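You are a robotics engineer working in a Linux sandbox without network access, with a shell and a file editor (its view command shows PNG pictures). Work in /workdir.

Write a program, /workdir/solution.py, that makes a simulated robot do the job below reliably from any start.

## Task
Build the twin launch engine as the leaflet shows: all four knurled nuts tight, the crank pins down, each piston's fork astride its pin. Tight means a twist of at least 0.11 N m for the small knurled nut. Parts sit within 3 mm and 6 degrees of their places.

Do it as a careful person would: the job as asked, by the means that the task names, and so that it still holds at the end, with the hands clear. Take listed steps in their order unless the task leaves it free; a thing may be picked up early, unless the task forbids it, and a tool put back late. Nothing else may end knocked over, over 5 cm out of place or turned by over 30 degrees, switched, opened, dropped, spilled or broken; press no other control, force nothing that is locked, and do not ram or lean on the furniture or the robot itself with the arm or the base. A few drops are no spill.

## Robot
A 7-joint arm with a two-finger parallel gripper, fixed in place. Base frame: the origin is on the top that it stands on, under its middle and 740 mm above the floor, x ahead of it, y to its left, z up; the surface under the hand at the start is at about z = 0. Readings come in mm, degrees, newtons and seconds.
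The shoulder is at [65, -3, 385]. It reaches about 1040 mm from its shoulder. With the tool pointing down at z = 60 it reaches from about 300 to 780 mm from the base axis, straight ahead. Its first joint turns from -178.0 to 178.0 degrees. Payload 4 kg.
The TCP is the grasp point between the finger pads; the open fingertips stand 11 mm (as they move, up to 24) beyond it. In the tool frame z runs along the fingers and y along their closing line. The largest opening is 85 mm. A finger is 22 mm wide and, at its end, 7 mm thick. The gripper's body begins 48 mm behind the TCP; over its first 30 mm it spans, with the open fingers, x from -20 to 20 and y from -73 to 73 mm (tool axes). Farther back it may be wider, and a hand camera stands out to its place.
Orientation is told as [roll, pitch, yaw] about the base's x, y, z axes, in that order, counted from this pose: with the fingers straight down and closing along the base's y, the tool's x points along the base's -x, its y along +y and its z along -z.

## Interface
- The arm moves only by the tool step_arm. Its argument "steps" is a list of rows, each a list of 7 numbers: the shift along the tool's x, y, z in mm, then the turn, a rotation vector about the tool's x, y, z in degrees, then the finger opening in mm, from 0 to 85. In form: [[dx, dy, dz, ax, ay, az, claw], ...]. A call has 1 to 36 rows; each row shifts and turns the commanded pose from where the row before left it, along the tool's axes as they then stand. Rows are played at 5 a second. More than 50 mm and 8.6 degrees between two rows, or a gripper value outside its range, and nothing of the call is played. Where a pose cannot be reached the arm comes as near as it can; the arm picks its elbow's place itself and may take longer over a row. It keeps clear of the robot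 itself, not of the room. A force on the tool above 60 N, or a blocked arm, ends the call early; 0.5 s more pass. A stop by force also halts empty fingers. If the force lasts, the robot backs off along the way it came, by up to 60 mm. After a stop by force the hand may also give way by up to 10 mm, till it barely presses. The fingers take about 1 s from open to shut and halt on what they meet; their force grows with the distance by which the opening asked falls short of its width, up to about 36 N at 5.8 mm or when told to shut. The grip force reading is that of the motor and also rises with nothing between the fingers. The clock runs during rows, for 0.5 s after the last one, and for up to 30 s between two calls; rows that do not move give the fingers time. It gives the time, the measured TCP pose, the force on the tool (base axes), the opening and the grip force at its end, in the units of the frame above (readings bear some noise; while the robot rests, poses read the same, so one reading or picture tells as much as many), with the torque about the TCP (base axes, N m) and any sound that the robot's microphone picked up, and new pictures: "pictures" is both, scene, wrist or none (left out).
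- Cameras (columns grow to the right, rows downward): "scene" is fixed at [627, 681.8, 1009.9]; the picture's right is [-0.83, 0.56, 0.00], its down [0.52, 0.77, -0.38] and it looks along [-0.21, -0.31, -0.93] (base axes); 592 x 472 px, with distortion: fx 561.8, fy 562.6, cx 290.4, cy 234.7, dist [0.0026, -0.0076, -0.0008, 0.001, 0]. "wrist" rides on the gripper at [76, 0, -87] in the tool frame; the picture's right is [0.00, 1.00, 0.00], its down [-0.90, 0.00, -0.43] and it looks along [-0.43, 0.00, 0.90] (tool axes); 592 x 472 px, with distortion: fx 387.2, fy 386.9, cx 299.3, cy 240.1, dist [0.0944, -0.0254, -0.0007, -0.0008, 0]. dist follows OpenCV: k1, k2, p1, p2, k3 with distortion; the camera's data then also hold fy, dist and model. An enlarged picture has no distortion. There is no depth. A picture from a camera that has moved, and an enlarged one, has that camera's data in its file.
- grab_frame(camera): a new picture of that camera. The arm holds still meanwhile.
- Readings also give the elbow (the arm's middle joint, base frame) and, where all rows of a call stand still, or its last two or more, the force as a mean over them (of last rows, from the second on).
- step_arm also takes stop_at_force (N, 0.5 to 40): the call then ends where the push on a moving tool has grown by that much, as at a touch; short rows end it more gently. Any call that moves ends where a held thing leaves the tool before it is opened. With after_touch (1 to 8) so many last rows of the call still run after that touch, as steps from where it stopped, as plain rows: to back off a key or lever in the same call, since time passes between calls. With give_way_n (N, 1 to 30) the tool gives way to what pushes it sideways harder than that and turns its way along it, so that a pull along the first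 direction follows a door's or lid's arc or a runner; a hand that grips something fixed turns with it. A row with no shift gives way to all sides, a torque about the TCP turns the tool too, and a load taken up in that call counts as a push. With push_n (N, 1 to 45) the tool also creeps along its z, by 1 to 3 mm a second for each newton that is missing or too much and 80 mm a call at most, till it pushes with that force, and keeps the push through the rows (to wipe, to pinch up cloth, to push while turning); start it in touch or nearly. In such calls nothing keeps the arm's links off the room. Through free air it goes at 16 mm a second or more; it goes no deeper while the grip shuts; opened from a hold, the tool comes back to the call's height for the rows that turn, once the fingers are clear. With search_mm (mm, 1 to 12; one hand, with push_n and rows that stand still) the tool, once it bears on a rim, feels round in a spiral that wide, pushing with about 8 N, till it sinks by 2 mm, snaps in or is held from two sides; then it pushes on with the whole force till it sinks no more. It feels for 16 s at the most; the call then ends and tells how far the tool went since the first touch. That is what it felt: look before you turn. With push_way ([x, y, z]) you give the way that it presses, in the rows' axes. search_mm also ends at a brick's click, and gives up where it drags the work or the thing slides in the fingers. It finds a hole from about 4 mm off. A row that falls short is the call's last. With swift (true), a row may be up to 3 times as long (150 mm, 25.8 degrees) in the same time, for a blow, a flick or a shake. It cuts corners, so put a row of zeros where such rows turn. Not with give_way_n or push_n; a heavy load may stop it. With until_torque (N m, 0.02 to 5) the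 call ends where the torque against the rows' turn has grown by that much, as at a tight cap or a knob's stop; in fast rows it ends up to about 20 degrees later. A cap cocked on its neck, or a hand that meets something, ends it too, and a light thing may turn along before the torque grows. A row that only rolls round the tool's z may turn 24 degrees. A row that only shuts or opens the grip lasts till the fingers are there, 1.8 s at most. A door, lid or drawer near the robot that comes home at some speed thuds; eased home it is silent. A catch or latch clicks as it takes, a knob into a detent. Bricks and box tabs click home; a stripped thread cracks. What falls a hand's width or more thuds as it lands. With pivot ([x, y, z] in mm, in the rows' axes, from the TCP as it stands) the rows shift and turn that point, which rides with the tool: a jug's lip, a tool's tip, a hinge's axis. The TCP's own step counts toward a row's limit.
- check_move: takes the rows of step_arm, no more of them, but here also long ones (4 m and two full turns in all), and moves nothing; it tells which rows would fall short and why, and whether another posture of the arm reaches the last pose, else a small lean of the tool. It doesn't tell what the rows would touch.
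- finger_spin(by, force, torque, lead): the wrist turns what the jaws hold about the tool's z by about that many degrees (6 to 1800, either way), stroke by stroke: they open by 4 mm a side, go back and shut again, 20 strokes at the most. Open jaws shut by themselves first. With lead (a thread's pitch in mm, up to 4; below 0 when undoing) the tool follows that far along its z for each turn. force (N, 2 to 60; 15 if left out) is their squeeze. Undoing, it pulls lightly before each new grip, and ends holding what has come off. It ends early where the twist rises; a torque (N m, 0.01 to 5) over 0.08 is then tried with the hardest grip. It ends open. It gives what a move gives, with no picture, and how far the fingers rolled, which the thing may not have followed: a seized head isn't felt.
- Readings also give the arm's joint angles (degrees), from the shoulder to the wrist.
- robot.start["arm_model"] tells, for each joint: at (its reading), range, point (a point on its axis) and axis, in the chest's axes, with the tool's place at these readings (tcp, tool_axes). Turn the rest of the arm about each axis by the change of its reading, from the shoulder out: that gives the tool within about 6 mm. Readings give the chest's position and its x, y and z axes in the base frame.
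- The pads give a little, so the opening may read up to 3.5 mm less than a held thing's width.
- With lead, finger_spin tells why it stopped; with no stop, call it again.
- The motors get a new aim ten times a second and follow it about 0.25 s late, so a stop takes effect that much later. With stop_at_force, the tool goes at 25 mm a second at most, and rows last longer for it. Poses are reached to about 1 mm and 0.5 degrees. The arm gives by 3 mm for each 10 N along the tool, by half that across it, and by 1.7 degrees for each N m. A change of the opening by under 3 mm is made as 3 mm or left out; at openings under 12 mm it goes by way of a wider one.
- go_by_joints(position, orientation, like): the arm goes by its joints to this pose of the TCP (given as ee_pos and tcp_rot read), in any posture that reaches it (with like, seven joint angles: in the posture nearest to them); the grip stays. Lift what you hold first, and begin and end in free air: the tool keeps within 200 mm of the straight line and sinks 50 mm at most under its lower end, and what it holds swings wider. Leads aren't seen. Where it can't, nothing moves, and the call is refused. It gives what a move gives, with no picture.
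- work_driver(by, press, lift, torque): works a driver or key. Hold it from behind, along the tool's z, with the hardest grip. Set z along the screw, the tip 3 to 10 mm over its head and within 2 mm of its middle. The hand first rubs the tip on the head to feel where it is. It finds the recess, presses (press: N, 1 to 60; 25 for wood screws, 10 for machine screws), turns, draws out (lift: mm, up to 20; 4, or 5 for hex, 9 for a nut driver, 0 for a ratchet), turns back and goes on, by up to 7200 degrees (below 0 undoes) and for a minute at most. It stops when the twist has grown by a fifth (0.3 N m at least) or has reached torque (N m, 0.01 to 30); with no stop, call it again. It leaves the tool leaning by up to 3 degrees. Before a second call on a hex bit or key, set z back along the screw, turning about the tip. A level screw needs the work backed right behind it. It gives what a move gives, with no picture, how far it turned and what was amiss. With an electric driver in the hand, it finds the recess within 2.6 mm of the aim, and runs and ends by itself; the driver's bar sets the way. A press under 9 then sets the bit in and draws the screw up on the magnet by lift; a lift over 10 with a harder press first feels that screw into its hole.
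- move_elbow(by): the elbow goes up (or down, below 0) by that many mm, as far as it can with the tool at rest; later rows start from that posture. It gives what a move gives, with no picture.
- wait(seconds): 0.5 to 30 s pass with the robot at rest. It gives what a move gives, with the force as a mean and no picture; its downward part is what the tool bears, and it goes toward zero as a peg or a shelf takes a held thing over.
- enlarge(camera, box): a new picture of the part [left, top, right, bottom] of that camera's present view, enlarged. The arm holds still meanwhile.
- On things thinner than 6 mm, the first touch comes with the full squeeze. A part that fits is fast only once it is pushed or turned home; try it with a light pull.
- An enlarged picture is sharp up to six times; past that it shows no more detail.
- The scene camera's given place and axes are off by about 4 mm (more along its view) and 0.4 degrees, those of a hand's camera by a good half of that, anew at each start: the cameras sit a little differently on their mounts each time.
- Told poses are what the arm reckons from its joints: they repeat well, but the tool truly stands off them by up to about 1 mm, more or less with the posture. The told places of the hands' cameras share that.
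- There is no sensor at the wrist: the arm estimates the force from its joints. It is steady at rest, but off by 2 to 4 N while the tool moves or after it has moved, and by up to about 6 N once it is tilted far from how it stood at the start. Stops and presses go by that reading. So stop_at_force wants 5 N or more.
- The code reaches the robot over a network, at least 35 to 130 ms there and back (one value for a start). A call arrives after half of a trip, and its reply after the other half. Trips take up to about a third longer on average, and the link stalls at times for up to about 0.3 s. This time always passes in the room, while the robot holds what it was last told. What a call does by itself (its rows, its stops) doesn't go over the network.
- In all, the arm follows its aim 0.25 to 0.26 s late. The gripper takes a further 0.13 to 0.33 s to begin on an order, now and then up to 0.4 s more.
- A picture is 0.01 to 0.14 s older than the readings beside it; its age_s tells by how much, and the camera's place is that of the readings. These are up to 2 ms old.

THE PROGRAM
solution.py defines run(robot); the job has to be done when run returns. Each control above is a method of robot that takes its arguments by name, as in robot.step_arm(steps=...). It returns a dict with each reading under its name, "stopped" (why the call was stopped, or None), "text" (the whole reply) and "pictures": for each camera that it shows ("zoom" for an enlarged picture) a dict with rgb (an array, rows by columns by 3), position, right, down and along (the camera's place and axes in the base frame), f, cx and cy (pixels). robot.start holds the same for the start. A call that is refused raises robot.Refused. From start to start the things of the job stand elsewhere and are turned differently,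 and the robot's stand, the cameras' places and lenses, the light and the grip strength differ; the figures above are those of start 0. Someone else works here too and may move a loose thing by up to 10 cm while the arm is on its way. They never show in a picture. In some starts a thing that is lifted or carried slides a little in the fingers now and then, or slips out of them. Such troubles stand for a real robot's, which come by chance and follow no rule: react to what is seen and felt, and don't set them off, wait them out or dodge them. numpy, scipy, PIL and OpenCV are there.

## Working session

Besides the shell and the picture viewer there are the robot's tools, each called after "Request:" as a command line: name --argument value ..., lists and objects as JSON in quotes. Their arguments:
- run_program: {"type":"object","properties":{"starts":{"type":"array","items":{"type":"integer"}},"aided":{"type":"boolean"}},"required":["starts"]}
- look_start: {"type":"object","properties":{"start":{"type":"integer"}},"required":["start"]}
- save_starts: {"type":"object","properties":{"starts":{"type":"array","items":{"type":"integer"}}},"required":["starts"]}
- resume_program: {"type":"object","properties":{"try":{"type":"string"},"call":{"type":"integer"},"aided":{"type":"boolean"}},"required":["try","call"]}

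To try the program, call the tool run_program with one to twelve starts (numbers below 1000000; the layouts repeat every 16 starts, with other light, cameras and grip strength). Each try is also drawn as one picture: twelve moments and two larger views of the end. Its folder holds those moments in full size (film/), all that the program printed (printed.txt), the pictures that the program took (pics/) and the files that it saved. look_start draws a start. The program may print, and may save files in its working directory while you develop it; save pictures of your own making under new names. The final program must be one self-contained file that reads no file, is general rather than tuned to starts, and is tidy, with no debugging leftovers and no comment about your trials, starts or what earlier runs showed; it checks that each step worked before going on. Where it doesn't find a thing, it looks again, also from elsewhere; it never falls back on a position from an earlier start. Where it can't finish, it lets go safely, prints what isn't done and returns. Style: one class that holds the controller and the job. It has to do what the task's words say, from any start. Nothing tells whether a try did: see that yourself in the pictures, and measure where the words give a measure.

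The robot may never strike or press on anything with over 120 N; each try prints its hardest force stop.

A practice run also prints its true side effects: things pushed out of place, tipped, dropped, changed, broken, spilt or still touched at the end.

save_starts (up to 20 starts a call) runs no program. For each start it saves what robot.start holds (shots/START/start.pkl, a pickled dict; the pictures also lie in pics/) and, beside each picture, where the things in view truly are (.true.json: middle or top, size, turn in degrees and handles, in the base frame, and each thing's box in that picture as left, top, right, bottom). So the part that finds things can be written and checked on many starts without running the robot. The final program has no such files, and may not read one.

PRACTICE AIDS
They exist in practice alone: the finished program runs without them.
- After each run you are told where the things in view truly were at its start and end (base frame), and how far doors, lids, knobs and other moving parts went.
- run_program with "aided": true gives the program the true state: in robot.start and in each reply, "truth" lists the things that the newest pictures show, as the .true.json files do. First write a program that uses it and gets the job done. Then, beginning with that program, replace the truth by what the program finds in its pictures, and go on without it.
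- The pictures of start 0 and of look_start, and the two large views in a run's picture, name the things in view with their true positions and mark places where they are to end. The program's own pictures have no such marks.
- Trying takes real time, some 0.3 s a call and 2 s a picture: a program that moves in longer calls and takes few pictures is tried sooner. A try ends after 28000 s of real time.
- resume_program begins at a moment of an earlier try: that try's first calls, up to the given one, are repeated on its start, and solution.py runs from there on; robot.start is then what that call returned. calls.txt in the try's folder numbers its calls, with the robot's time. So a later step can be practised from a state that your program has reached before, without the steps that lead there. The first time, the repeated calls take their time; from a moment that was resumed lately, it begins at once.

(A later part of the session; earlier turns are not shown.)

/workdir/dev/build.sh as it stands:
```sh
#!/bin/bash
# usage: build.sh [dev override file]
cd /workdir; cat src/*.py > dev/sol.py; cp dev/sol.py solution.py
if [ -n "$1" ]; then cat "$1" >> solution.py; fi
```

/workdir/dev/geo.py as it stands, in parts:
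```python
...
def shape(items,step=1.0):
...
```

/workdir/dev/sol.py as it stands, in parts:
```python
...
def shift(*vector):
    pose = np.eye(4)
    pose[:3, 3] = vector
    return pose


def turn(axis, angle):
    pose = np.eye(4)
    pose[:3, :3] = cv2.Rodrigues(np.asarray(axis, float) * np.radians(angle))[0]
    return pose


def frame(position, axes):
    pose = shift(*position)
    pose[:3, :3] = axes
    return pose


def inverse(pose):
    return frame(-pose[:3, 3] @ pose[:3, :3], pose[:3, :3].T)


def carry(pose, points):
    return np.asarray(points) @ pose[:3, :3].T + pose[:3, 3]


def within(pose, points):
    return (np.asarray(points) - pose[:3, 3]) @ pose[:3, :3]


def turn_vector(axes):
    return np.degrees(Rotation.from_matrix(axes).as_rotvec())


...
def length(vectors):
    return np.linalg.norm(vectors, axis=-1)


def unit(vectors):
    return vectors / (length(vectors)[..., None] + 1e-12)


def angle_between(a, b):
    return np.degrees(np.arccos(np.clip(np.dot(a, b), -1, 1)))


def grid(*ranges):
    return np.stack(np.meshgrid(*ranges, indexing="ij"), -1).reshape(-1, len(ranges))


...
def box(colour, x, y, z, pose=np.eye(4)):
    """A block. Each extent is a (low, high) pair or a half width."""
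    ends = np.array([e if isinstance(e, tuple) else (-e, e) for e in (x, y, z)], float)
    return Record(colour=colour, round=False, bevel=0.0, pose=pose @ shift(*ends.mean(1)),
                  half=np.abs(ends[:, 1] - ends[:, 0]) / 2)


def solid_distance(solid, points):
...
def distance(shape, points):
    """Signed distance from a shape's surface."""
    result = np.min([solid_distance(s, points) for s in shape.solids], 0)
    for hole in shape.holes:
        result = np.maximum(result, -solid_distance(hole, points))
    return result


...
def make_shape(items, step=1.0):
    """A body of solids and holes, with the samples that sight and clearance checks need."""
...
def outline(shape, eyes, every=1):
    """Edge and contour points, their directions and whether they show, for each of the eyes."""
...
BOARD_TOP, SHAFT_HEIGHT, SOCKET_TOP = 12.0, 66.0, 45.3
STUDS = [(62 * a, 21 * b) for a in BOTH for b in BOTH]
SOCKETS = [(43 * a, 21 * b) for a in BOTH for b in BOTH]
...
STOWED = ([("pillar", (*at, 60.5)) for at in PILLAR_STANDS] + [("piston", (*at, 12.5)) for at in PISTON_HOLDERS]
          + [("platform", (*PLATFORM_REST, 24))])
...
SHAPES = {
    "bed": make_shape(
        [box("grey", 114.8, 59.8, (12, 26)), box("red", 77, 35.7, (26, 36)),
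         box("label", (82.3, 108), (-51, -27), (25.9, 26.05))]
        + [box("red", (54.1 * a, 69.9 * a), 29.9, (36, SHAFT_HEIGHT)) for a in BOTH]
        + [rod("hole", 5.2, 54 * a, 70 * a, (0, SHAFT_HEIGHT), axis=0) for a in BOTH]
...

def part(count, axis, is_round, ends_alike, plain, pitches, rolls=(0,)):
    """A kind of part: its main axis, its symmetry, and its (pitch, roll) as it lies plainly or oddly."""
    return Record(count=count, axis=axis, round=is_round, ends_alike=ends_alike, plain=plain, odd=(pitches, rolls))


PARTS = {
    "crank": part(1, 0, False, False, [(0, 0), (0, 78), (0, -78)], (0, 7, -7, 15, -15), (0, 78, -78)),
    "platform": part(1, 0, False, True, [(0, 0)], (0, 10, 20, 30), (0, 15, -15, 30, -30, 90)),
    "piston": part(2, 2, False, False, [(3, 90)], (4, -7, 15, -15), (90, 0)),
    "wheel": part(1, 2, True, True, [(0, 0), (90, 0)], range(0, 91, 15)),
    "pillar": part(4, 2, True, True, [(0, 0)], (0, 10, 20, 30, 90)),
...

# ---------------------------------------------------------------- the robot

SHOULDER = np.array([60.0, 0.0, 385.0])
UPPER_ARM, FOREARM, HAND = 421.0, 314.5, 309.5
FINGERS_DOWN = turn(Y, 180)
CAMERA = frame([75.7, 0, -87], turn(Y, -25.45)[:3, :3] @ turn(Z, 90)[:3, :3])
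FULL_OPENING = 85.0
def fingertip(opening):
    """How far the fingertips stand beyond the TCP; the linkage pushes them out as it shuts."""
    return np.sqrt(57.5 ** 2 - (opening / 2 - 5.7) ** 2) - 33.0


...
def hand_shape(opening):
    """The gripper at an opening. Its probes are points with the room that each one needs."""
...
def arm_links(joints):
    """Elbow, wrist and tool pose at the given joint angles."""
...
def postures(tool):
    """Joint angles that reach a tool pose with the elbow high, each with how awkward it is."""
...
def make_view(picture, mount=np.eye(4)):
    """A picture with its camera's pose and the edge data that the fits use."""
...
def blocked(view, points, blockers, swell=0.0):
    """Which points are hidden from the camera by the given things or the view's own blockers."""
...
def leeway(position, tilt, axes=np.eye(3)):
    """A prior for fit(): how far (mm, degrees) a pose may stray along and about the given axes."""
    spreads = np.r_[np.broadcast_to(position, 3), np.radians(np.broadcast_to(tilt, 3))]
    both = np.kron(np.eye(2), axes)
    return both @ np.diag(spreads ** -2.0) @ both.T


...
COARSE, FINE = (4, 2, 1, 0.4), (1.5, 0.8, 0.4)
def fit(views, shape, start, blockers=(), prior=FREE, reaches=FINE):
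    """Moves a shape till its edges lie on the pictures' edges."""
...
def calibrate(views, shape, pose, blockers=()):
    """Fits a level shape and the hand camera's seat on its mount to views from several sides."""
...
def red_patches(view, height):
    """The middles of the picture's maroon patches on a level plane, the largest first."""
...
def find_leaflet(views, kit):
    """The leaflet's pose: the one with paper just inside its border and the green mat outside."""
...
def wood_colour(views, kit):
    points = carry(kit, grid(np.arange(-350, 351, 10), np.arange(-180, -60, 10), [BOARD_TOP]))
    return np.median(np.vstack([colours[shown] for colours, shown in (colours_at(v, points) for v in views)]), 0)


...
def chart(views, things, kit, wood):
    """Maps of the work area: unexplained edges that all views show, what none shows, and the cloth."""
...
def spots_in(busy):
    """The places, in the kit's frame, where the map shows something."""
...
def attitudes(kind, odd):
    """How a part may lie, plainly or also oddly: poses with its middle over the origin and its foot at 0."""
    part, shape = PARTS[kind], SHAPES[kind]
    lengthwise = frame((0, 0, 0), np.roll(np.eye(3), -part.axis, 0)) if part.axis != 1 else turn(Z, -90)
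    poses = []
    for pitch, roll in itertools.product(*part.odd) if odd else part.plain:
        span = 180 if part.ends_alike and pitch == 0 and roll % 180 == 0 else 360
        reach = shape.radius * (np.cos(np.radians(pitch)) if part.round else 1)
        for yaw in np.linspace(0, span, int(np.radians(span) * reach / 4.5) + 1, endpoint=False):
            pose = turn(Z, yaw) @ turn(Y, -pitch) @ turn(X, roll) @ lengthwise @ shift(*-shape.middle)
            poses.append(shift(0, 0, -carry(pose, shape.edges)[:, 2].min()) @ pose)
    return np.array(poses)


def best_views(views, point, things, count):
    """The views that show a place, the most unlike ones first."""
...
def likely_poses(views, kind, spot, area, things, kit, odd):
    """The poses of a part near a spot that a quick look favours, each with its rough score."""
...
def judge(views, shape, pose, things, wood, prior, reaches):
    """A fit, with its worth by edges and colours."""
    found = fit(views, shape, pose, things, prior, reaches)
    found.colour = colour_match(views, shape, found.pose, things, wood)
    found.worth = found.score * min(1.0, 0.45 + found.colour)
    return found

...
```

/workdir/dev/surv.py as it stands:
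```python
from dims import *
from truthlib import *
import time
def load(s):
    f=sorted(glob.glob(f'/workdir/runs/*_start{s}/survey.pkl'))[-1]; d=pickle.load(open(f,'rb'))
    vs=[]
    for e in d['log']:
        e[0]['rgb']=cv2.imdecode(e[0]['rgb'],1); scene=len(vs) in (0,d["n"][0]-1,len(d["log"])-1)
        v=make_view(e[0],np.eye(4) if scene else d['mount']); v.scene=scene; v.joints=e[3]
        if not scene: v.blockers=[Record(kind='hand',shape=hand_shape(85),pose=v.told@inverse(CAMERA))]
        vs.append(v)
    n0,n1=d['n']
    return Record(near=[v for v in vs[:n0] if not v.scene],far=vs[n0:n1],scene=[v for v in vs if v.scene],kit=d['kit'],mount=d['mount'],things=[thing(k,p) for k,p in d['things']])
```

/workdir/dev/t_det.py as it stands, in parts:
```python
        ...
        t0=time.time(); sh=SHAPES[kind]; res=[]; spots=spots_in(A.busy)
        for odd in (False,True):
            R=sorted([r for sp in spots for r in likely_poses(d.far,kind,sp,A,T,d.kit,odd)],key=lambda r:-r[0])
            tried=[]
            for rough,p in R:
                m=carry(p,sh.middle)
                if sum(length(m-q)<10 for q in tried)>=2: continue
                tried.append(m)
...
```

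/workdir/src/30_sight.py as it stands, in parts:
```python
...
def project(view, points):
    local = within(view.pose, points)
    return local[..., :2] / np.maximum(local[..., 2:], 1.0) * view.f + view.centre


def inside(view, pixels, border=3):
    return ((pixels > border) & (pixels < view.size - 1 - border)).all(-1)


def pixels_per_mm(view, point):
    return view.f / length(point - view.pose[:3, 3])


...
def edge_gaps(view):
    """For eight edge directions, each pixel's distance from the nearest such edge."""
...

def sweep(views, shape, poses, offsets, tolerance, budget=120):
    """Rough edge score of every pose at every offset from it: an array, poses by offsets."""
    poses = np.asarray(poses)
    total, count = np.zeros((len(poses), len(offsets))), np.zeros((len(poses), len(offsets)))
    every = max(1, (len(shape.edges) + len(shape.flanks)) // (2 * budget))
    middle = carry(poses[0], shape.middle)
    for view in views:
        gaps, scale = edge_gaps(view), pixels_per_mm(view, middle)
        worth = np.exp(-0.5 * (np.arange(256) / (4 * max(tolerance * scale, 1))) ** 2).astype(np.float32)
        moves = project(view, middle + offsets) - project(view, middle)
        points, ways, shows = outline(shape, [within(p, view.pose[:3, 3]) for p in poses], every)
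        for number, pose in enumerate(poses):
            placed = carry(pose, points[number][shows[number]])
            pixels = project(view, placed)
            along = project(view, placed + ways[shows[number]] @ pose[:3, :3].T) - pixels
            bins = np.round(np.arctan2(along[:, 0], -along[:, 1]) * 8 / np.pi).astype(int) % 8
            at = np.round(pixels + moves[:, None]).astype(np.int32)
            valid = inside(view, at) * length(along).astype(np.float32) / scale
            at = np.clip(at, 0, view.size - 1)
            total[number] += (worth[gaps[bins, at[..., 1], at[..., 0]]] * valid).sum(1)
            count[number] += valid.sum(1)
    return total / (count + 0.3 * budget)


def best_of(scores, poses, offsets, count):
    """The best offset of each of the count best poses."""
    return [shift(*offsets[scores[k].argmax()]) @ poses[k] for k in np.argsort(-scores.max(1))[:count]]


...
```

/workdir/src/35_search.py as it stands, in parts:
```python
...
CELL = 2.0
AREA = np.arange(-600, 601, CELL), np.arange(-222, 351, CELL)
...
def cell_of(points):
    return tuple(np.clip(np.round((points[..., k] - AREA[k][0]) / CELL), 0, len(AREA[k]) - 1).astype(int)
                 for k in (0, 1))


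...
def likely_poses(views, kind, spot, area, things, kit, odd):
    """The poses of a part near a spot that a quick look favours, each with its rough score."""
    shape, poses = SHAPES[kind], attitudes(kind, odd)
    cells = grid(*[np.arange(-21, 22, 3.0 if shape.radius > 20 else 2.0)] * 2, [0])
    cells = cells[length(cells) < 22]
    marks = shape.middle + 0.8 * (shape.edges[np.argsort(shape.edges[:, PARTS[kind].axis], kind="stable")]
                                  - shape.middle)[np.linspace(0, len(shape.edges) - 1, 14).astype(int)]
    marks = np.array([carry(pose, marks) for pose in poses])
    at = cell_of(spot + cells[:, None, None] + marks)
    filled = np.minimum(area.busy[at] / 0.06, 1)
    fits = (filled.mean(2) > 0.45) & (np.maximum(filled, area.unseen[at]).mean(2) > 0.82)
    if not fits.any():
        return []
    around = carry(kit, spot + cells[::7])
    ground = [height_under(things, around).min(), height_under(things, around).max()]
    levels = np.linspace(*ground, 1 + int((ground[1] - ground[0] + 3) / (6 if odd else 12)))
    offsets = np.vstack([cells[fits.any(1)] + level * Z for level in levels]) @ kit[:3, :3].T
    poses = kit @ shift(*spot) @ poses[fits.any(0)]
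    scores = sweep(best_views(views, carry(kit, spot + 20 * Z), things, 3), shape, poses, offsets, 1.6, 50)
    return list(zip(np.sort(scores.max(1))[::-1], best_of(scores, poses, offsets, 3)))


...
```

```bash
cd /workdir; python - <<'EOF'
s=open('src/30_sight.py').read()
a=s.index("def sweep("); b=s.index("def best_of(")
s=s[:a]+'''def sweep(views, shape, poses, offsets, tolerance, budget=120):
    """Rough edge score of every pose at every offset from it: an array, poses by offsets."""
    poses = np.asarray(poses)
    total, count = np.zeros((len(poses), len(offsets))), np.full((len(poses), 1), 0.3 * budget)
    every = max(1, (len(shape.edges) + len(shape.flanks)) // (2 * budget))
    middle = carry(poses[0], shape.middle)
    for view in views:
        gaps, scale = edge_gaps(view), pixels_per_mm(view, middle)
        worth = np.exp(-0.5 * (np.arange(256) / (4 * max(tolerance * scale, 1))) ** 2).astype(np.float32)
        moves = np.round(project(view, middle + offsets) - project(view, middle)).astype(int) @ (1, view.size[0])
        points, ways, shows = outline(shape, [within(p, view.pose[:3, 3]) for p in poses], every)
        points = points @ poses[:, :3, :3].transpose(0, 2, 1) + poses[:, None, :3, 3]
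        pixels = project(view, points)
        along = project(view, points + ways @ poses[:, :3, :3].transpose(0, 2, 1)) - pixels
        bins = np.round(np.arctan2(along[..., 0], -along[..., 1]) * 8 / np.pi).astype(int) % 8
        places = np.round(pixels).astype(int) @ (1, view.size[0]) + bins * view.size.prod()
        weights = np.float32(length(along) / scale * shows * inside(view, pixels))
        count += weights.sum(1, keepdims=True)
        for number, weight in enumerate(weights):
            used = weight > 0
            total[number] += weight[used] @ worth.take(gaps.take(places[number, used, None] + moves, mode="clip"))
    return total / count


'''+s[b:]
s=s.replace("return ((pixels > border) & (pixels < view.size - 1 - border)).all(-1)","""half = (view.size - 1) / 2
    return (np.abs(pixels[..., 0] - half[0]) < half[0] - border) & (np.abs(pixels[..., 1] - half[1]) < half[1] - border)""")
open('src/30_sight.py','w').write(s)
s=open('src/35_search.py').read()
s=s.replace("""    at = cell_of(spot + cells[:, None, None] + marks)
    filled = np.minimum(area.busy[at] / 0.06, 1)
    fits = (filled.mean(2) > 0.45) & (np.maximum(filled, area.unseen[at]).mean(2) > 0.82)
""","""    rows = len(AREA[1])
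    at = np.round(marks[..., :2] / CELL).astype(int) @ (rows, 1) + np.dot((rows, 1), cell_of(spot + cells))[:, None, None]
    filled = np.minimum(area.busy / 0.06, 1).astype(np.float32)
    fits = ((filled.take(at, mode="clip").mean(2) > 0.45)
            & (np.maximum(filled, area.unseen).take(at, mode="clip").mean(2) > 0.82))
""")
s=s.replace("marks = np.array([carry(pose, marks) for pose in poses])","marks = marks @ poses[:, :3, :3].transpose(0, 2, 1) + poses[:, None, :3, 3]")
open('src/35_search.py','w').write(s)
s=open('dev/t_det.py').read()
s=s.replace("        for odd in (False,True):\n","        for odd in (False,True):\n            good=[]\n            for f in res:\n                if f.rough>0.57 and f.worth>0.25 and f.colour>0.45 and all(length(f.mid-g.mid)>sh.radius for g in good): good.append(f)\n            if len(good)>=PARTS[kind].count: break\n")
open('dev/t_det.py','w').write(s)
EOF
dev/build.sh; cd dev; export OMP_NUM_THREADS=1 OPENBLAS_NUM_THREADS=1; (python t_det.py 1 2 3 5 6 > /tmp/o1 2>&1 & python t_det.py 7 9 11 14 15 > /tmp/o2 2>&1; wait); cat /tmp/o1 /tmp/o2 | cut -c1-220
```

```text
1 spots 69 cloth 30988
  crank 6s:  62/42/80 e1 p0 | 40/11/59 [303, 53, 25] p4 
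  wheel 3s:  71/45/46 e1 p0 | 49/25/2 [-30, 172, 33] p4 
  cylinder 3s:  78/43/73 e1 p90  79/40/75 e0 p90 | 60/27/45 [381, -114, 23] p86 
  keep 4s:  73/47/76 e1 p-0  78/40/82 e3 p-0 | 52/23/62 [372, -111, 25] p-2 
  head 2s:  81/53/88 e1 p73  82/46/91 e1 p89 | 23/15/30 [-321, -16, 13] p80 
  nut 2s:  80/60/51 [-384, -145, 6] p86  82/52/65 e1 p89  84/52/72 [-323, -17, 18] p89  76/48/76 [-216, -128, 20] p87 | 61/39/85 [107, -37, 19] p4 
2 spots 83 cloth 28612
  crank 7s:  60/39/83 e1 p-0 
  wheel 8s:  72/38/29 e2 p-0 | 51/18/4 [361, -8, 45] p13o 
  cylinder 4s:  78/44/86 e1 p90  74/38/75 e1 p90 | 68/23/57 [343, -16, 21] p81 
  keep 4s:  66/46/75 e2 p0  72/42/78 e1 p0 | 56/26/48 [-236, -29, 18] p2 
  head 2s:  82/42/91 e1 p90  79/42/88 e1 p89 | 45/20/70 e14 p74 
  nut 5s:  82/56/68 [-340, -68, 18] p88o  85/53/84 [-244, -77, 18] p90o  76/63/34 e1 p87o  51/66/22 [365, -17, 5] p3 | 74/45/53 [-385, -34, 10] p-3 
3 spots 66 cloth 27976
  crank 24s:  55/38/81 e1 p0 | 42/10/20 [61, 182, 24] p-13o 
  wheel 3s:  65/38/64 e0 p0 | 46/20/9 [-5, 177, 41] p3 
  cylinder 3s:  74/36/75 e0 p89  76/35/90 e1 p89 | 61/21/60 [364, 1, 25] p84 
  keep 15s:  74/40/69 e4 p21o  69/37/38 e3 p-0o | 49/25/23 [-37, -138, 16] p1o 
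  head 2s:  82/43/90 e1 p87  86/35/87 e1 p89 | 38/20/61 [372, 8, 2] p84 
  nut 2s:  83/41/83 [-129, -121, 19] p88  81/41/73 [-217, -150, 20] p85  75/38/83 [-273, -66, 20] p85  75/34/74 e3 p85 | 44/29/93 [-420, 93, 23] p2 
5 spots 47 cloth 30976
  crank 5s:  62/37/86 e1 p0 | 39/13/57 [-160, 17, 24] p-7 
  wheel 3s:  66/44/61 e0 p0 | 42/23/16 [-359, -86, 29] p5 
  cylinder 3s:  76/48/69 e1 p0  77/39/80 e1 p89 | 56/23/47 [324, -203, 26] p86 
  keep 10s:  69/45/78 e4 p0  74/54/36 e3 p2o | 46/40/35 [126, 113, 8] p10 
  head 1s:  71/47/89 e2 p72  87/39/89 e1 p89 | 33/21/11 [553, -236, 13] p66 
  nut 2s:  83/58/89 [-350, -11, 20] p88o  78/55/64 e2 p82o  78/60/41 [-364, -200, 8] p81o  83/47/73 [-108, -183, 19] p85 | 44/44/31 [559, -225, 10] p31o 
6 spots 53 cloth 31792
  crank 14s:  56/32/78 e1 p-0 
  wheel 3s:  59/30/53 e3 p1 | 39/10/48 [433, -102, 36] p-1 
  cylinder 3s:  72/42/69 e3 p2  74/38/78 e2 p89 | 63/21/57 [344, 15, 25] p88 
  keep 3s:  65/40/61 e2 p-1  68/35/75 e5 p1 | 46/57/0 [-587, -228, 9] p-2 
  head 2s:  83/44/89 e1 p89  76/35/90 e1 p87 | 26/13/50 [358, 28, 13] p74 
  nut 2s:  80/42/58 [-248, -188, 20] p84  72/39/68 e2 p87  76/37/84 [-287, -86, 19] p87  72/35/60 [-146, -183, 18] p87 | 42/32/78 [360, 24, 4] p-3 
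7 spots 77 cloth 26672
  crank 7s:  61/46/82 e1 p0 | 42/12/22 [210, 52, 24] p-4 
  wheel 3s:  76/45/48 e1 p0 | 49/20/22 [-268, -101, 45] p2 
  cylinder 4s:  74/46/60 e1 p89  78/41/73 e0 p89 | 52/22/54 [221, -1, 35] p87 
  keep 4s:  71/48/79 e4 p-1  75/47/58 e2 p1 | 45/15/65 [334, -7, 13] p-9 
  head 3s:  86/47/89 e1 p89  82/46/89 e1 p89 | 34/17/33 [108, -42, 19] p71 
  nut 4s:  62/57/82 [107, -37, 19] p9o  82/54/48 [-360, -117, 19] p86o  74/49/48 [-225, -202, 7] p78o  75/45/66 e2 p81o | 74/44/82 [-378, -185, 10] p45o 
9 spots 84 cloth 21340
  crank 8s:  59/41/79 e1 p0 
  wheel 3s:  66/45/56 e0 p0 | 50/14/40 [430, -28, 35] p-1 
  cylinder 4s:  77/57/74 e1 p-1  80/41/78 e1 p90 | 55/25/29 [397, -40, 19] p0 
  keep 4s:  77/44/68 e2 p-1  76/37/73 e1 p-0 | 52/26/6 [374, -58, 8] p-12 
  head 2s:  65/28/70 e2 p70  63/25/64 e5 p81 | 62/25/65 e8 p76 
  nut 2s:  80/54/54 [-123, -171, 18] p87  75/52/75 [-176, -6, 17] p87  82/52/77 [-291, -32, 17] p88  83/51/64 e1 p87 | 54/40/49 [109, -35, 22] p-4 
11 spots 72 cloth 27432
  crank 7s:  72/47/85 e1 p0 
  wheel 3s:  72/51/62 e1 p0 | 48/19/31 [-377, -118, 42] p-5 
  cylinder 3s:  77/40/68 e2 p88  77/37/79 e0 p89 | 60/22/49 [287, -202, 28] p85 
  keep 4s:  70/48/90 e4 p-14  79/44/80 e2 p-0 | 44/36/17 [280, -227, 8] p1 
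  head 2s:  74/44/85 e1 p74  85/43/87 e0 p89 | 40/18/24 [363, 39, 18] p76 
  nut 2s:  58/58/72 [-401, 37, 5] p75  84/54/73 [-290, 150, 5] p88  83/47/79 [-251, -125, 19] p88  77/46/59 e2 p81 | 59/38/89 [106, -39, 18] p-0 
14 spots 81 cloth 29744
  crank 7s:  66/44/81 e1 p-0 | 42/13/5 [118, -167, 21] p-4 
  wheel 3s:  65/46/53 e1 p0 | 39/42/0 [145, 276, 42] p-8 
  cylinder 4s:  77/37/82 e1 p90  76/37/81 e1 p89 | 56/20/51 [344, -203, 25] p89 
  keep 4s:  69/50/81 e1 p0  73/42/68 e2 p1 | 44/59/2 [-592, -229, 10] p0 
  head 3s:  86/46/90 e1 p90  73/41/86 e0 p75 | 32/19/22 [175, -133, 25] p64 
  nut 2s:  78/51/74 [-177, -128, 19] p88  79/50/66 [-360, -53, 19] p88  76/49/72 [-280, -22, 19] p87  82/47/75 e1 p88 | 58/43/89 [107, -37, 20] p4 
15 spots 53 cloth 30868
  crank 6s:  67/40/83 e3 p-0 
  wheel 7s:  68/38/37 e4 p-0 | 41/17/23 [201, 24, 45] p8 
  cylinder 3s:  78/38/61 e1 p89  79/37/75 e1 p90 | 52/19/55 [205, 2, 35] p83 
  keep 3s:  58/51/73 e1 p20  74/46/89 e1 p-0 | 46/59/6 [-591, -229, 11] p-2 
  head 1s:  83/38/90 e0 p90  82/38/89 e1 p89 | 33/11/30 [-223, -91, 22] p62 
  nut 1s:  83/52/74 [-241, -177, 17] p89  77/52/84 [-233, -94, 17] p89  83/50/78 [-343, -64, 17] p87  82/48/74 e1 p87 | 57/29/65 [-241, -174, 23] p-1 
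```

```bash
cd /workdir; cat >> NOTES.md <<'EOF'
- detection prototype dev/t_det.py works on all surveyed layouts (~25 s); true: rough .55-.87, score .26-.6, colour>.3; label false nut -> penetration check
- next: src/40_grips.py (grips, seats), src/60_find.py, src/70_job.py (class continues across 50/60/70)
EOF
python - <<'EOF'
s=open('src/20_models.py').read()
a=s.index("def part(count"); b=s.index("# ---------------------------------------------------------------- the robot")
s=s[:a]+s[b:]
open('src/20_models.py','w').write(s)
s=open('src/35_search.py').read()
s=s.replace("for pitch, roll in itertools.product(*part.odd) if odd else part.plain:","for pitch, roll in itertools.product(*part.lies_oddly) if odd else part.lies:")
s=s.replace("span = 180 if part.ends_alike and pitch","span = 180 if part.ends_alike and pitch")
open('src/35_search.py','w').write(s)
EOF
cat > src/25_parts.py <<'EOF'


# ---------------------------------------------------------------- grips and seats

def grips(width, point, across, pitches, depths, offsets=(0, -4, 4, -7, 7), cost=0.0):
    """Tool poses in a part's frame: from above and closing along `across`, then pitched about that.

    The fingertips reach a depth beyond the point, and the pads stand off its middle by an offset.
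    """
    above = frame(point, np.array([np.cross(across, -Z), across, -Z]).T)
    return [Record(pose=above @ turn(Y, pitch) @ shift(offset, 0, depth - fingertip(width)), width=width,
                   cost=cost + abs(offset) / 8 + 0.4 * number)
            for pitch in pitches for number, depth in enumerate(depths) for offset in offsets]


def spins(axis, step, flips=False):
    return np.array([turn(axis, angle) @ flip for angle in np.arange(0, 360, step)
                     for flip in (np.eye(4), turn(X, 180))[:1 + flips]])


HALF_TURN, FULL_TURN = range(-90, 91, 15), range(-180, 180, 15)

# For each kind of part:
#   axis, round, ends_alike: its main axis, and its symmetry about and along that axis
#   lies, lies_oddly: the pitch of that axis and the roll about it, plainly or against something
#   alike: the turns that leave it as it is, as far as gripping and fitting go
#   rests: the leans of its up axis at which it may be set down, with their tolerance and cost
PARTS = {
    "crank": Record(
        count=1, axis=0, round=False, ends_alike=False, alike=spins(X, 7.5), up=X, rests=[(90, 8, 0)],
        lies=[(0, 0), (0, 78), (0, -78)], lies_oddly=((0, 7, -7, 15, -15), (0, 78, -78)),
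        grips=[grip for side in BOTH for grip in grips(19.8, (0, 0, 0), side * Y, (0, -12, 12), (6, 3.5), (0,))]),
    "platform": Record(
        count=1, axis=0, round=False, ends_alike=True, alike=spins(Z, 180, True), up=Z, rests=[(0, 12, 0)],
        lies=[(0, 0)], lies_oddly=((0, 10, 20, 30), (0, 15, -15, 30, -30, 90)),
        grips=[grip for x in (0, -20, 20)
               for grip in grips(56, (x, 0, 0), Y, range(-45, 46, 15), (7, 3), (0, -6, 6), abs(x) / 15)]),
    "piston": Record(
        count=2, axis=2, round=False, ends_alike=False, alike=spins(Z, 180), up=Z, rests=[(90, 10, 0)],
        lies=[(3, 90)], lies_oddly=((4, -7, 15, -15), (90, 0)),
        grips=[grip for angle in range(0, 180, 15) for grip in
               grips(8, (0, 0, 143), carry(turn(Z, angle), Y), HALF_TURN, (6, 3), (0, -6, 6), min(angle, 180 - angle) / 90)]),
    "wheel": Record(
        count=1, axis=2, round=True, ends_alike=True, alike=spins(Z, 7.5, True), up=Z, rests=[(90, 4, 0), (0, 10, 6)],
        lies=[(0, 0), (90, 0)], lies_oddly=(range(0, 91, 15), (0,)),
        grips=grips(71.8, (0, 0, 0), Y, HALF_TURN, (8, 5))),
    "pillar": Record(
        count=4, axis=2, round=True, ends_alike=True, alike=spins(Z, 15, True), up=Z, rests=[(90, 10, 0)],
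        lies=[(0, 0)], lies_oddly=((0, 10, 20, 30, 90), (0,)),
        grips=grips(12, (0, 0, 30), Y, HALF_TURN, (8, 4), (0, -6, 6))),
    "cylinder": Record(
        count=2, axis=2, round=True, ends_alike=False, alike=spins(Z, 15), up=Z, rests=[(0, 8, 0), (90, 10, 6)],
        lies=[(90, 0), (0, 0)], lies_oddly=(HALF_TURN, (0,)),
        grips=grips(37, (0, 0, 42), Y, FULL_TURN, (9,), (0,)) + grips(37, (0, 0, 19), Y, FULL_TURN, (8,), (0,), 1)),
    "keep": Record(
        count=2, axis=1, round=False, ends_alike=True, alike=spins(Z, 180), up=Z, rests=[(0, 32, 0), (90, 20, 6)],
        lies=[(0, 0), (0, 90), (0, -90)], lies_oddly=((0, 12, 24), (0, 22, -22, 90, -90, 180)),
        grips=grips(57.7, (0, 0, 0), Y, FULL_TURN, (3.5, 1.5)) + [
            grip for y in (-20, 20, 0) for grip in grips(15.7, (0, y, 0), X, range(-45, 46, 15), (3.5, 1.5), cost=0.5)]),
    "head": Record(
        count=2, axis=2, round=True, ends_alike=False, alike=spins(Z, 15), up=Z, rests=[(0, 25, 0), (90, 45, 6)],
        lies=[(90, 0)], lies_oddly=(HALF_TURN, (0,)),
        grips=grips(18, (0, 0, 16.5), Y, HALF_TURN, (4, 2)) + grips(38, (0, 0, 8.5), Y, FULL_TURN, (5, 2), cost=1)),
    "nut": Record(
        count=4, axis=2, round=True, ends_alike=True, alike=spins(Z, 15, True), up=Z, rests=[(0, 32, 0)],
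        lies=[(90, 0), (0, 0)], lies_oddly=(range(0, 91, 22), (0,)),
        grips=grips(16.6, (0, 0, 0), Y, HALF_TURN, (1.6, 4))),
}


def seat(kind, place, entry, guides, way=-Z, pose=np.eye(4)):
    """Where a part belongs, how far before that it meets its guides, and the way that it goes on."""
    return Record(kind=kind, pose=shift(*place) @ pose, entry=entry, guides=guides, way=way)


SEATS = ([seat("crank", (0, 0, SHAFT_HEIGHT), 24, ("bed",))]
         + [seat("keep", (62 * a, 0, 71.85), 23, ("bed",)) for a in BOTH]
         + [seat("nut", (*at, 83.7), 11, ("bed", "keep")) for at in STUDS]
         + [seat("wheel", (90.8, 0, SHAFT_HEIGHT), 26, ("bed", "keep"), -X, turn(Y, 90))]
         + [seat("pillar", (*at, 84.8), 8, ("bed",)) for at in SOCKETS]
         + [seat("platform", (0, 0, 129.3), 8, ("bed", "pillar"))]
         + [seat("cylinder", (24 * a, 0, 127.3), 7, ("platform",)) for a in BOTH]
         + [seat("piston", (24 * a, 0, 48), 131, ("platform", "cylinder")) for a in BOTH]
         + [seat("head", (24 * a, 0, 172.3), 25, ("platform", "cylinder")) for a in BOTH])


def lean_of(kind, pose):
    """The angle between a part's up axis and the vertical."""
    lean = angle_between(pose[:3, :3] @ PARTS[kind].up, Z)
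    return min(lean, 180 - lean) if kind == "platform" or PARTS[kind].ends_alike and PARTS[kind].round else lean


def nearest_alike(kind, pose, model):
    """The same part in the same place, with its frame turned as near to the model's as symmetry allows."""
    if kind != "crank":
        pose = max((pose @ alike for alike in PARTS[kind].alike), key=lambda p: (p * model)[:3, :3].sum())
    if PARTS[kind].round:
        x, y, _ = model[:3, 0] @ pose[:3, :3]
        pose = pose @ turn(Z, np.degrees(np.arctan2(y, x)))
    return pose


def misfit(kind, pose, model):
    """How far a part is from a pose, in mm and in degrees."""
    pose, middle = nearest_alike(kind, pose, model), SHAPES[kind].middle
    return length(carry(pose, middle) - carry(model, middle)), length(turn_vector(pose[:3, :3] @ model[:3, :3].T))
EOF
cat > src/50_arm.py <<'EOF'


class EngineBuilder:
    """The controller and the job."""

    def __init__(self, robot):
        self.robot = robot
        self.take_in(robot.start)
        self.aim = self.tool
        self.claw = FULL_OPENING
        self.mount = np.eye(4)
        self.kit = self.wood = self.held = self.grasp = None
        self.things = [self.new_thing("stand", np.eye(4))]

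    @staticmethod
    def new_thing(kind, pose, shape=None):
        return Record(kind=kind, shape=shape or SHAPES[kind], pose=pose, seat=None, failures=0)

    def others(self, thing):
        return [other for other in self.things if other is not thing and other is not self.held]

    def loose(self, kind=None):
        return [t for t in self.things if t.kind in PARTS and t.seat is None and kind in (None, t.kind)]

    def fitted(self, kind):
        return [t for t in self.things if t.kind == kind and (t.seat or kind == "bed")]

    # ------------------------------------------------------------ the arm

    def take_in(self, reply):
        self.reply = reply
        axes = Rotation.from_euler("xyz", reply["tcp_rot"], degrees=True).as_matrix()
        self.tool = frame(reply["ee_pos"], axes) @ FINGERS_DOWN
        self.joints = np.array(reply["joint angles"], float)
        self.opening = float(reply["opening"])

    def call(self, control, **arguments):
        self.take_in(getattr(self.robot, control)(**arguments))
        return self.reply

    def rows_to(self, start, goal, stride):
        """Rows of step_arm for a straight move, stride mm at most in each."""
        way, swing = goal[:3, 3] - start[:3, 3], turn_vector(start[:3, :3].T @ goal[:3, :3])
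        count = int(max(1, np.ceil(length(way) / stride), np.ceil(length(swing) / min(8, 1 + stride / 3))))
        return [[*map(float, way / count @ (start @ turn(swing, k / count))[:3, :3]),
                 *map(float, swing / count), float(self.claw)] for k in range(count)]

    def move(self, goal, stride=20, **options):
        """Moves the tool straight to a pose. Tells whether it got there without a stop."""
        rows = self.rows_to(self.aim, goal, stride)
        for first in range(0, len(rows), 36):
            reply = self.call("step_arm", steps=rows[first:first + 36], **options)
            if reply["stopped"] or "out of reach" in reply["text"]:
                self.aim = self.tool
                return False
        self.aim = goal
        return True

    def set_claw(self, opening):
        self.claw = float(np.clip(opening, 0, FULL_OPENING))
        self.call("step_arm", steps=[[0, 0, 0, 0, 0, 0, self.claw]] * 3)

    def hand(self, tool):
        return self.new_thing("hand", tool, hand_shape(round(self.opening)))

    # ------------------------------------------------------------ room to move

    def room(self, points, skip=None, most=40.0):
        """Each point's distance from the mat and the known things."""
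        result = np.minimum(points[:, 2], most)
        low, high = points.min(0) - most, points.max(0) + most
        for thing in self.others(skip):
            middle = carry(thing.pose, thing.shape.middle)
            if length(np.clip(middle, low, high) - middle) < thing.shape.radius:
                local = within(thing.pose, points)
                near = np.flatnonzero(solid_distance(thing.shape.bounds, local) < result)
                if len(near):
                    result[near] = np.minimum(result[near], distance(thing.shape, local[near]))
        return result

    def hand_room(self, tool, opening, skip=None):
        shape = hand_shape(round(opening))
        return (self.room(carry(tool, shape.probes), skip, 20.0) - shape.room).min()

    def arm_room(self, joints):
        elbow, wrist, tool = arm_links(joints)
        spine = np.vstack([np.linspace(elbow, wrist, 8), np.linspace(wrist, carry(tool, -230 * Z), 3)])
        return self.room(spine, most=80.0).min() - 50

    def posture(self, tool):
        """The cost and the joint angles of the handiest posture for a pose, or None."""
        return next((found for found in postures(tool) if self.arm_room(found[1]) > 5), None)

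    def load_points(self):
        """Points on the hand and on what it holds, in the tool's frame."""
        points = hand_shape(round(self.opening)).probes[::3]
        return np.vstack([points, carry(self.grasp, self.held.shape.points[::4])]) if self.held else points

    def line_is_clear(self, start, goal):
        """Whether a straight move keeps clear, or at least comes no nearer to things than its ends."""
        points, way = self.load_points(), goal[:3, 3] - start[:3, 3]
        rooms = [self.room(carry(start, points) + share * way, most=8.0).min()
                 for share in np.linspace(0, 1, 2 + int(length(way) / 15))]
        return min(rooms) > min(5, rooms[0] - 0.5, rooms[-1] - 0.5)

    def swing_is_clear(self, start, first, last):
        """Whether hand, load and arm keep well clear on a joint move from a tool pose."""
        points, origin = self.load_points(), arm_links(first)[2][:3, 3]
        floor = 95 if length(arm_links(last)[2][:3, 3] - origin) > 90 else 30
        for share in np.linspace(0, 1, 4 + int(np.abs(last - first).max() / 5)):
            joints = first + share * (last - first)
            placed = carry(arm_links(joints)[2], points) + (start[:3, 3] - origin) * (1 - share)
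            if placed[:, 2].min() < floor or self.room(placed, most=16.0).min() < 15 or self.arm_room(joints) < 0:
                return False
        return True

    def swing(self, goal, joints):
        angles = Rotation.from_matrix((goal @ FINGERS_DOWN)[:3, :3]).as_euler("xyz", degrees=True)
        try:
            reply = self.call("go_by_joints", position=goal[:3, 3].tolist(), orientation=angles.tolist(),
                              like=joints.tolist())
        except self.robot.Refused:
            return False
        self.aim = self.tool if reply["stopped"] else goal
        return not reply["stopped"]

    def raised(self, tool, height):
        """The pose lifted to a height, and drawn in or out as far as the arm needs for that."""
        if tool[2, 3] > height - 5:
            return tool
        inward = unit((SHOULDER - tool[:3, 3]) * (1, 1, 0))
        for drawn in (0, 30, -30, 60, -60, 100, 150):
            lifted = shift(*(drawn * inward + (height - tool[2, 3]) * Z)) @ tool
            if postures(lifted) and self.line_is_clear(tool, lifted):
                return lifted
        return tool

    def travel(self, goal):
        """Takes the tool to a pose in free air: up as far as needed, across, and down."""
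        final = self.posture(goal)
        for height in (0, 120, 150, 180, 210, 250, 290, 340, 400, 480) if final else ():
            up, over = self.raised(self.aim, height), self.raised(goal, height)
            first, last = (min((q for _, q in postures(tool)), key=lambda q: length(q - near), default=near)
                           for tool, near in ((up, self.joints), (over, final[1])))
            if self.swing_is_clear(up, self.joints if up is self.aim else first, last):
                if up is not self.aim and not self.move(up):
                    return False
                if self.swing(over, last):
                    return over is goal or self.move(goal)
                if self.reply["stopped"]:
                    return False
        return False

    # ------------------------------------------------------------ looking

    def snap(self, points=None, camera="wrist"):
        """An enlarged picture that holds the points, or the camera's whole view."""
        lens = self.robot.start["pictures"][camera]
        size = np.array(lens["rgb"].shape[1::-1])
        low, high = np.zeros(2), size
        if points is not None:
            eye = Record(pose=self.tool @ CAMERA @ self.mount, f=lens["f"], centre=np.array([lens["cx"], lens["cy"]]))
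            pixels = np.clip(project(eye, points), 0, size)
            half = size / 2 * np.clip(((np.ptp(pixels, axis=0) + 16) / size).max(), 1 / 6, 1)
            middle = np.clip((pixels.min(0) + pixels.max(0)) / 2, half, size - half)
            low, high = middle - half, middle + half
        picture = self.robot.enlarge(camera=camera, box=[int(edge) for edge in (*low, *high)])["pictures"]["zoom"]
        if camera != "wrist":
            return make_view(picture)
        view = make_view(picture, self.mount)
        view.tool = view.told @ inverse(CAMERA)
        view.blockers = [self.hand(view.tool)]
        return view

    def snap_thing(self, thing, margin=5.0):
        """A picture of a thing, taken once the arm has come to rest."""
        self.call("wait", seconds=0.5)
        points = carry(thing.pose, thing.shape.edges)
        return self.snap(np.vstack([points + margin * side * way for side in BOTH for way in (X, Y)]))

    def eye_poses(self, eye, target, yaws=range(0, 360, 30)):
        """Tool poses, with their costs, that have the camera at a place and the target in its clear view."""
        outward = unit((eye - SHOULDER) * (1, 1, 0))
        for lean, yaw in itertools.product((0, 15, -15, 30, 45), yaws):
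            axes = turn(np.cross(outward, Z), lean) @ turn(Z, yaw) @ FINGERS_DOWN @ CAMERA
            right, down, along = within(axes, target - eye)
            if along > 0 and abs(right) < 0.3 * along and -0.3 * along < down < 0.15 * along:
                tool = shift(*eye) @ axes @ inverse(CAMERA)
                yield abs(lean) / 40 + np.hypot(right, down) / along, tool

    def go_to_best(self, options):
        """Travels to the handiest of some tool poses, each given with a cost of its own."""
        rated = []
        for cost, tool in sorted(options, key=lambda option: option[0]):
            reached = self.posture(tool)
            if reached and self.hand_room(tool, self.opening) > 12:
                rated.append((cost + reached[0] + np.abs(reached[1] - self.joints).max() / 300, tool))
            if len(rated) > 12:
                break
        return any(self.travel(tool) for _, tool in sorted(rated, key=lambda option: option[0])[:3])

    def look_from(self, eye, target, yaws=range(0, 360, 30)):
        return self.go_to_best(self.eye_poses(eye, target, yaws))

    def look_at(self, points, far, earlier=(), skip=None):
        """Brings the camera to where it sees the points well, and from a side unlike the earlier views'."""
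        target, options = points.mean(0), []
        points = points[::1 + len(points) // 40]
        for slant, heading, extra in itertools.product((22, 38, 8), range(0, 360, 30), (0, 70)):
            way = carry(turn(Z, heading) @ turn(Y, slant), Z)
            eye = target + (far + extra) * way
            unseen = blocked(Record(pose=shift(*eye), blockers=[]), points, self.others(skip)).mean()
            like = sum(max(0, 1 - angle_between(way, unit(view.pose[:3, 3] - target)) / 45) for view in earlier)
            options += [(cost + 5 * unseen + 5 * like + extra / 100 + abs(slant - 25) / 40, tool)
                        for cost, tool in self.eye_poses(eye, target, [heading + 180, heading + 90, heading - 90, heading])]
        return self.go_to_best(options)
EOF
cat > src/60_find.py <<'EOF'

    # ------------------------------------------------------------ finding the kit

    def spot_kit(self, view):
        """The kit's rough pose if this picture shows it."""
        whole = make_shape(SHAPES["bed"].solids[:5] + SHAPES["board"].solids + SHAPES["rests"].solids, 3.0)
        offsets = grid(*[np.arange(-48, 49, 4)] * 2, [0])
        found = []
        for middle in red_patches(view, 40)[:3]:
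            poses = [shift(*middle[:2], 0) @ turn(Z, yaw) for yaw in range(0, 360, 2)]
            for pose in best_of(sweep([view], whole, poses, offsets, 4, 250), poses, offsets, 3):
                found.append(fit([view], whole, pose, prior=leeway((20, 20, 1), (0.02, 0.02, 5)), reaches=(8, 5, 3)))
        best = max(found, key=lambda result: result.score, default=None)
        return best.pose if best and best.score > 0.33 else None

    def find_kit(self):
        """Finds the engine bed, and calibrates the hand camera on it."""
        self.move(self.raised(self.aim, 400))
        scene = self.snap(camera="scene")
        pose = self.spot_kit(scene)
        for heading in (15, 50, -20, 80, -50):
            place = turn(Z, heading)
            if pose is None and self.look_from(carry(place, [420, 0, 560]), carry(place, [520, 0, 0])):
                pose = self.spot_kit(self.snap())
        if pose is None:
            raise RuntimeError("the engine bed was not found")
        self.place_kit(pose, [scene])
        bed, views, target = SHAPES["bed"], [], carry(pose, 50 * Z)
        for yaw, height in zip(np.arange(0, 360, 60), (225, 340) * 3):
            if self.look_from(target + carry(turn(Z, yaw), [-0.4 * height, 0, height]), target, [yaw]):
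                views.append(self.snap_thing(self.things[1]))
        level = leeway((10, 10, 0.01), (0.01, 0.01, 2))
        rough = max((fit(views, bed, shift(x, y, -pose[2, 3]) @ pose, prior=level, reaches=(6, 5))
                     for x, y in grid([-7, 0, 7], [-7, 0, 7])), key=lambda result: result.score)
        found = calibrate(views, bed, rough.pose)
        log("kit", found.score, found.pose[:3, 3], found.mount[:3, 3], turn_vector(found.mount[:3, :3]))
        if found.score < 0.3:
            raise RuntimeError("the engine bed could not be measured")
        self.mount = found.mount
        self.place_kit(found.pose, [scene, self.snap(camera="scene")])

    def place_kit(self, pose, views):
        """Enters the kit, with its tall parts in their holders till they have been looked for."""
        self.kit = pose
        self.things[1:] = [self.new_thing(kind, pose) for kind in ("bed", "board", "rests")]
        self.things.append(self.new_thing("leaflet", find_leaflet(views, pose)))
        self.things += [self.new_thing(kind, pose @ shift(*at)) for kind, at in STOWED]

    # ------------------------------------------------------------ finding the parts

    def overview(self):
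        """Pictures that show every place of the work area from at least two sides."""
        views, stations = [], np.arange(-380, 381, 190)
        for side, stations in ((70, stations), (-130, stations[::-1])):
            for station in stations:
                target = carry(self.kit, [station, -10, 0])
                wanted = carry(self.kit, [station, side, 450])
                inward = unit((SHOULDER - wanted) * (1, 1, 0))
                if any(self.look_from(wanted + drawn * inward, target) for drawn in (0, 50, -50, 100, 160)):
                    views += [self.snap(carry(self.kit, grid([station - 115, station + 115], across, [0, 40])))
                              for across in ([-240, 0], [-10, 230])]
        return views

    def views_around(self, place, half=140):
        """Pictures of the surroundings of a place from three sides."""
        views = []
        for _ in range(3):
            if self.look_at(place * (1, 1, 0) + grid([-40, 40], [-40, 40], [20]), 2.8 * half, views):
                views += [self.snap(place * (1, 1, 0) + grid([-8 * a, half * a], [-8 * b, half * b], [0, 40]))
                          for a in BOTH for b in BOTH]
        return views

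    def missing(self):
        counts = {kind: part.count - sum(t.kind == kind for t in self.things) for kind, part in PARTS.items()}
        return {kind: count for kind, count in counts.items() if count > 0}

    def forget(self, thing):
        self.things = [other for other in self.things if other is not thing]

    def roll_call(self, views):
        """Forgets the loose parts that are no longer where the pictures should show them."""
        for thing in self.loose():
            shown = best_views(views, carry(thing.pose, thing.shape.middle), self.others(thing), 3)
            if shown and thing is not self.held:
                found = judge(shown, thing.shape, thing.pose, self.others(thing), self.wood, leeway(1.5, 2), (2.5, 1))
                if found.extent > 4 * thing.shape.radius and (found.worth < 0.17 or found.colour < 0.2):
                    log("gone", thing.kind, found.score, found.colour, found.extent)
                    self.forget(thing)

    def search(self, views):
        """Looks for the missing parts in the pictures, the large ones first."""
        self.roll_call(views)
        area = chart(views, self.things, self.kit, self.wood)
        if area.cloth.sum() > 3000 and not any(thing.kind == "cloth" for thing in self.things):
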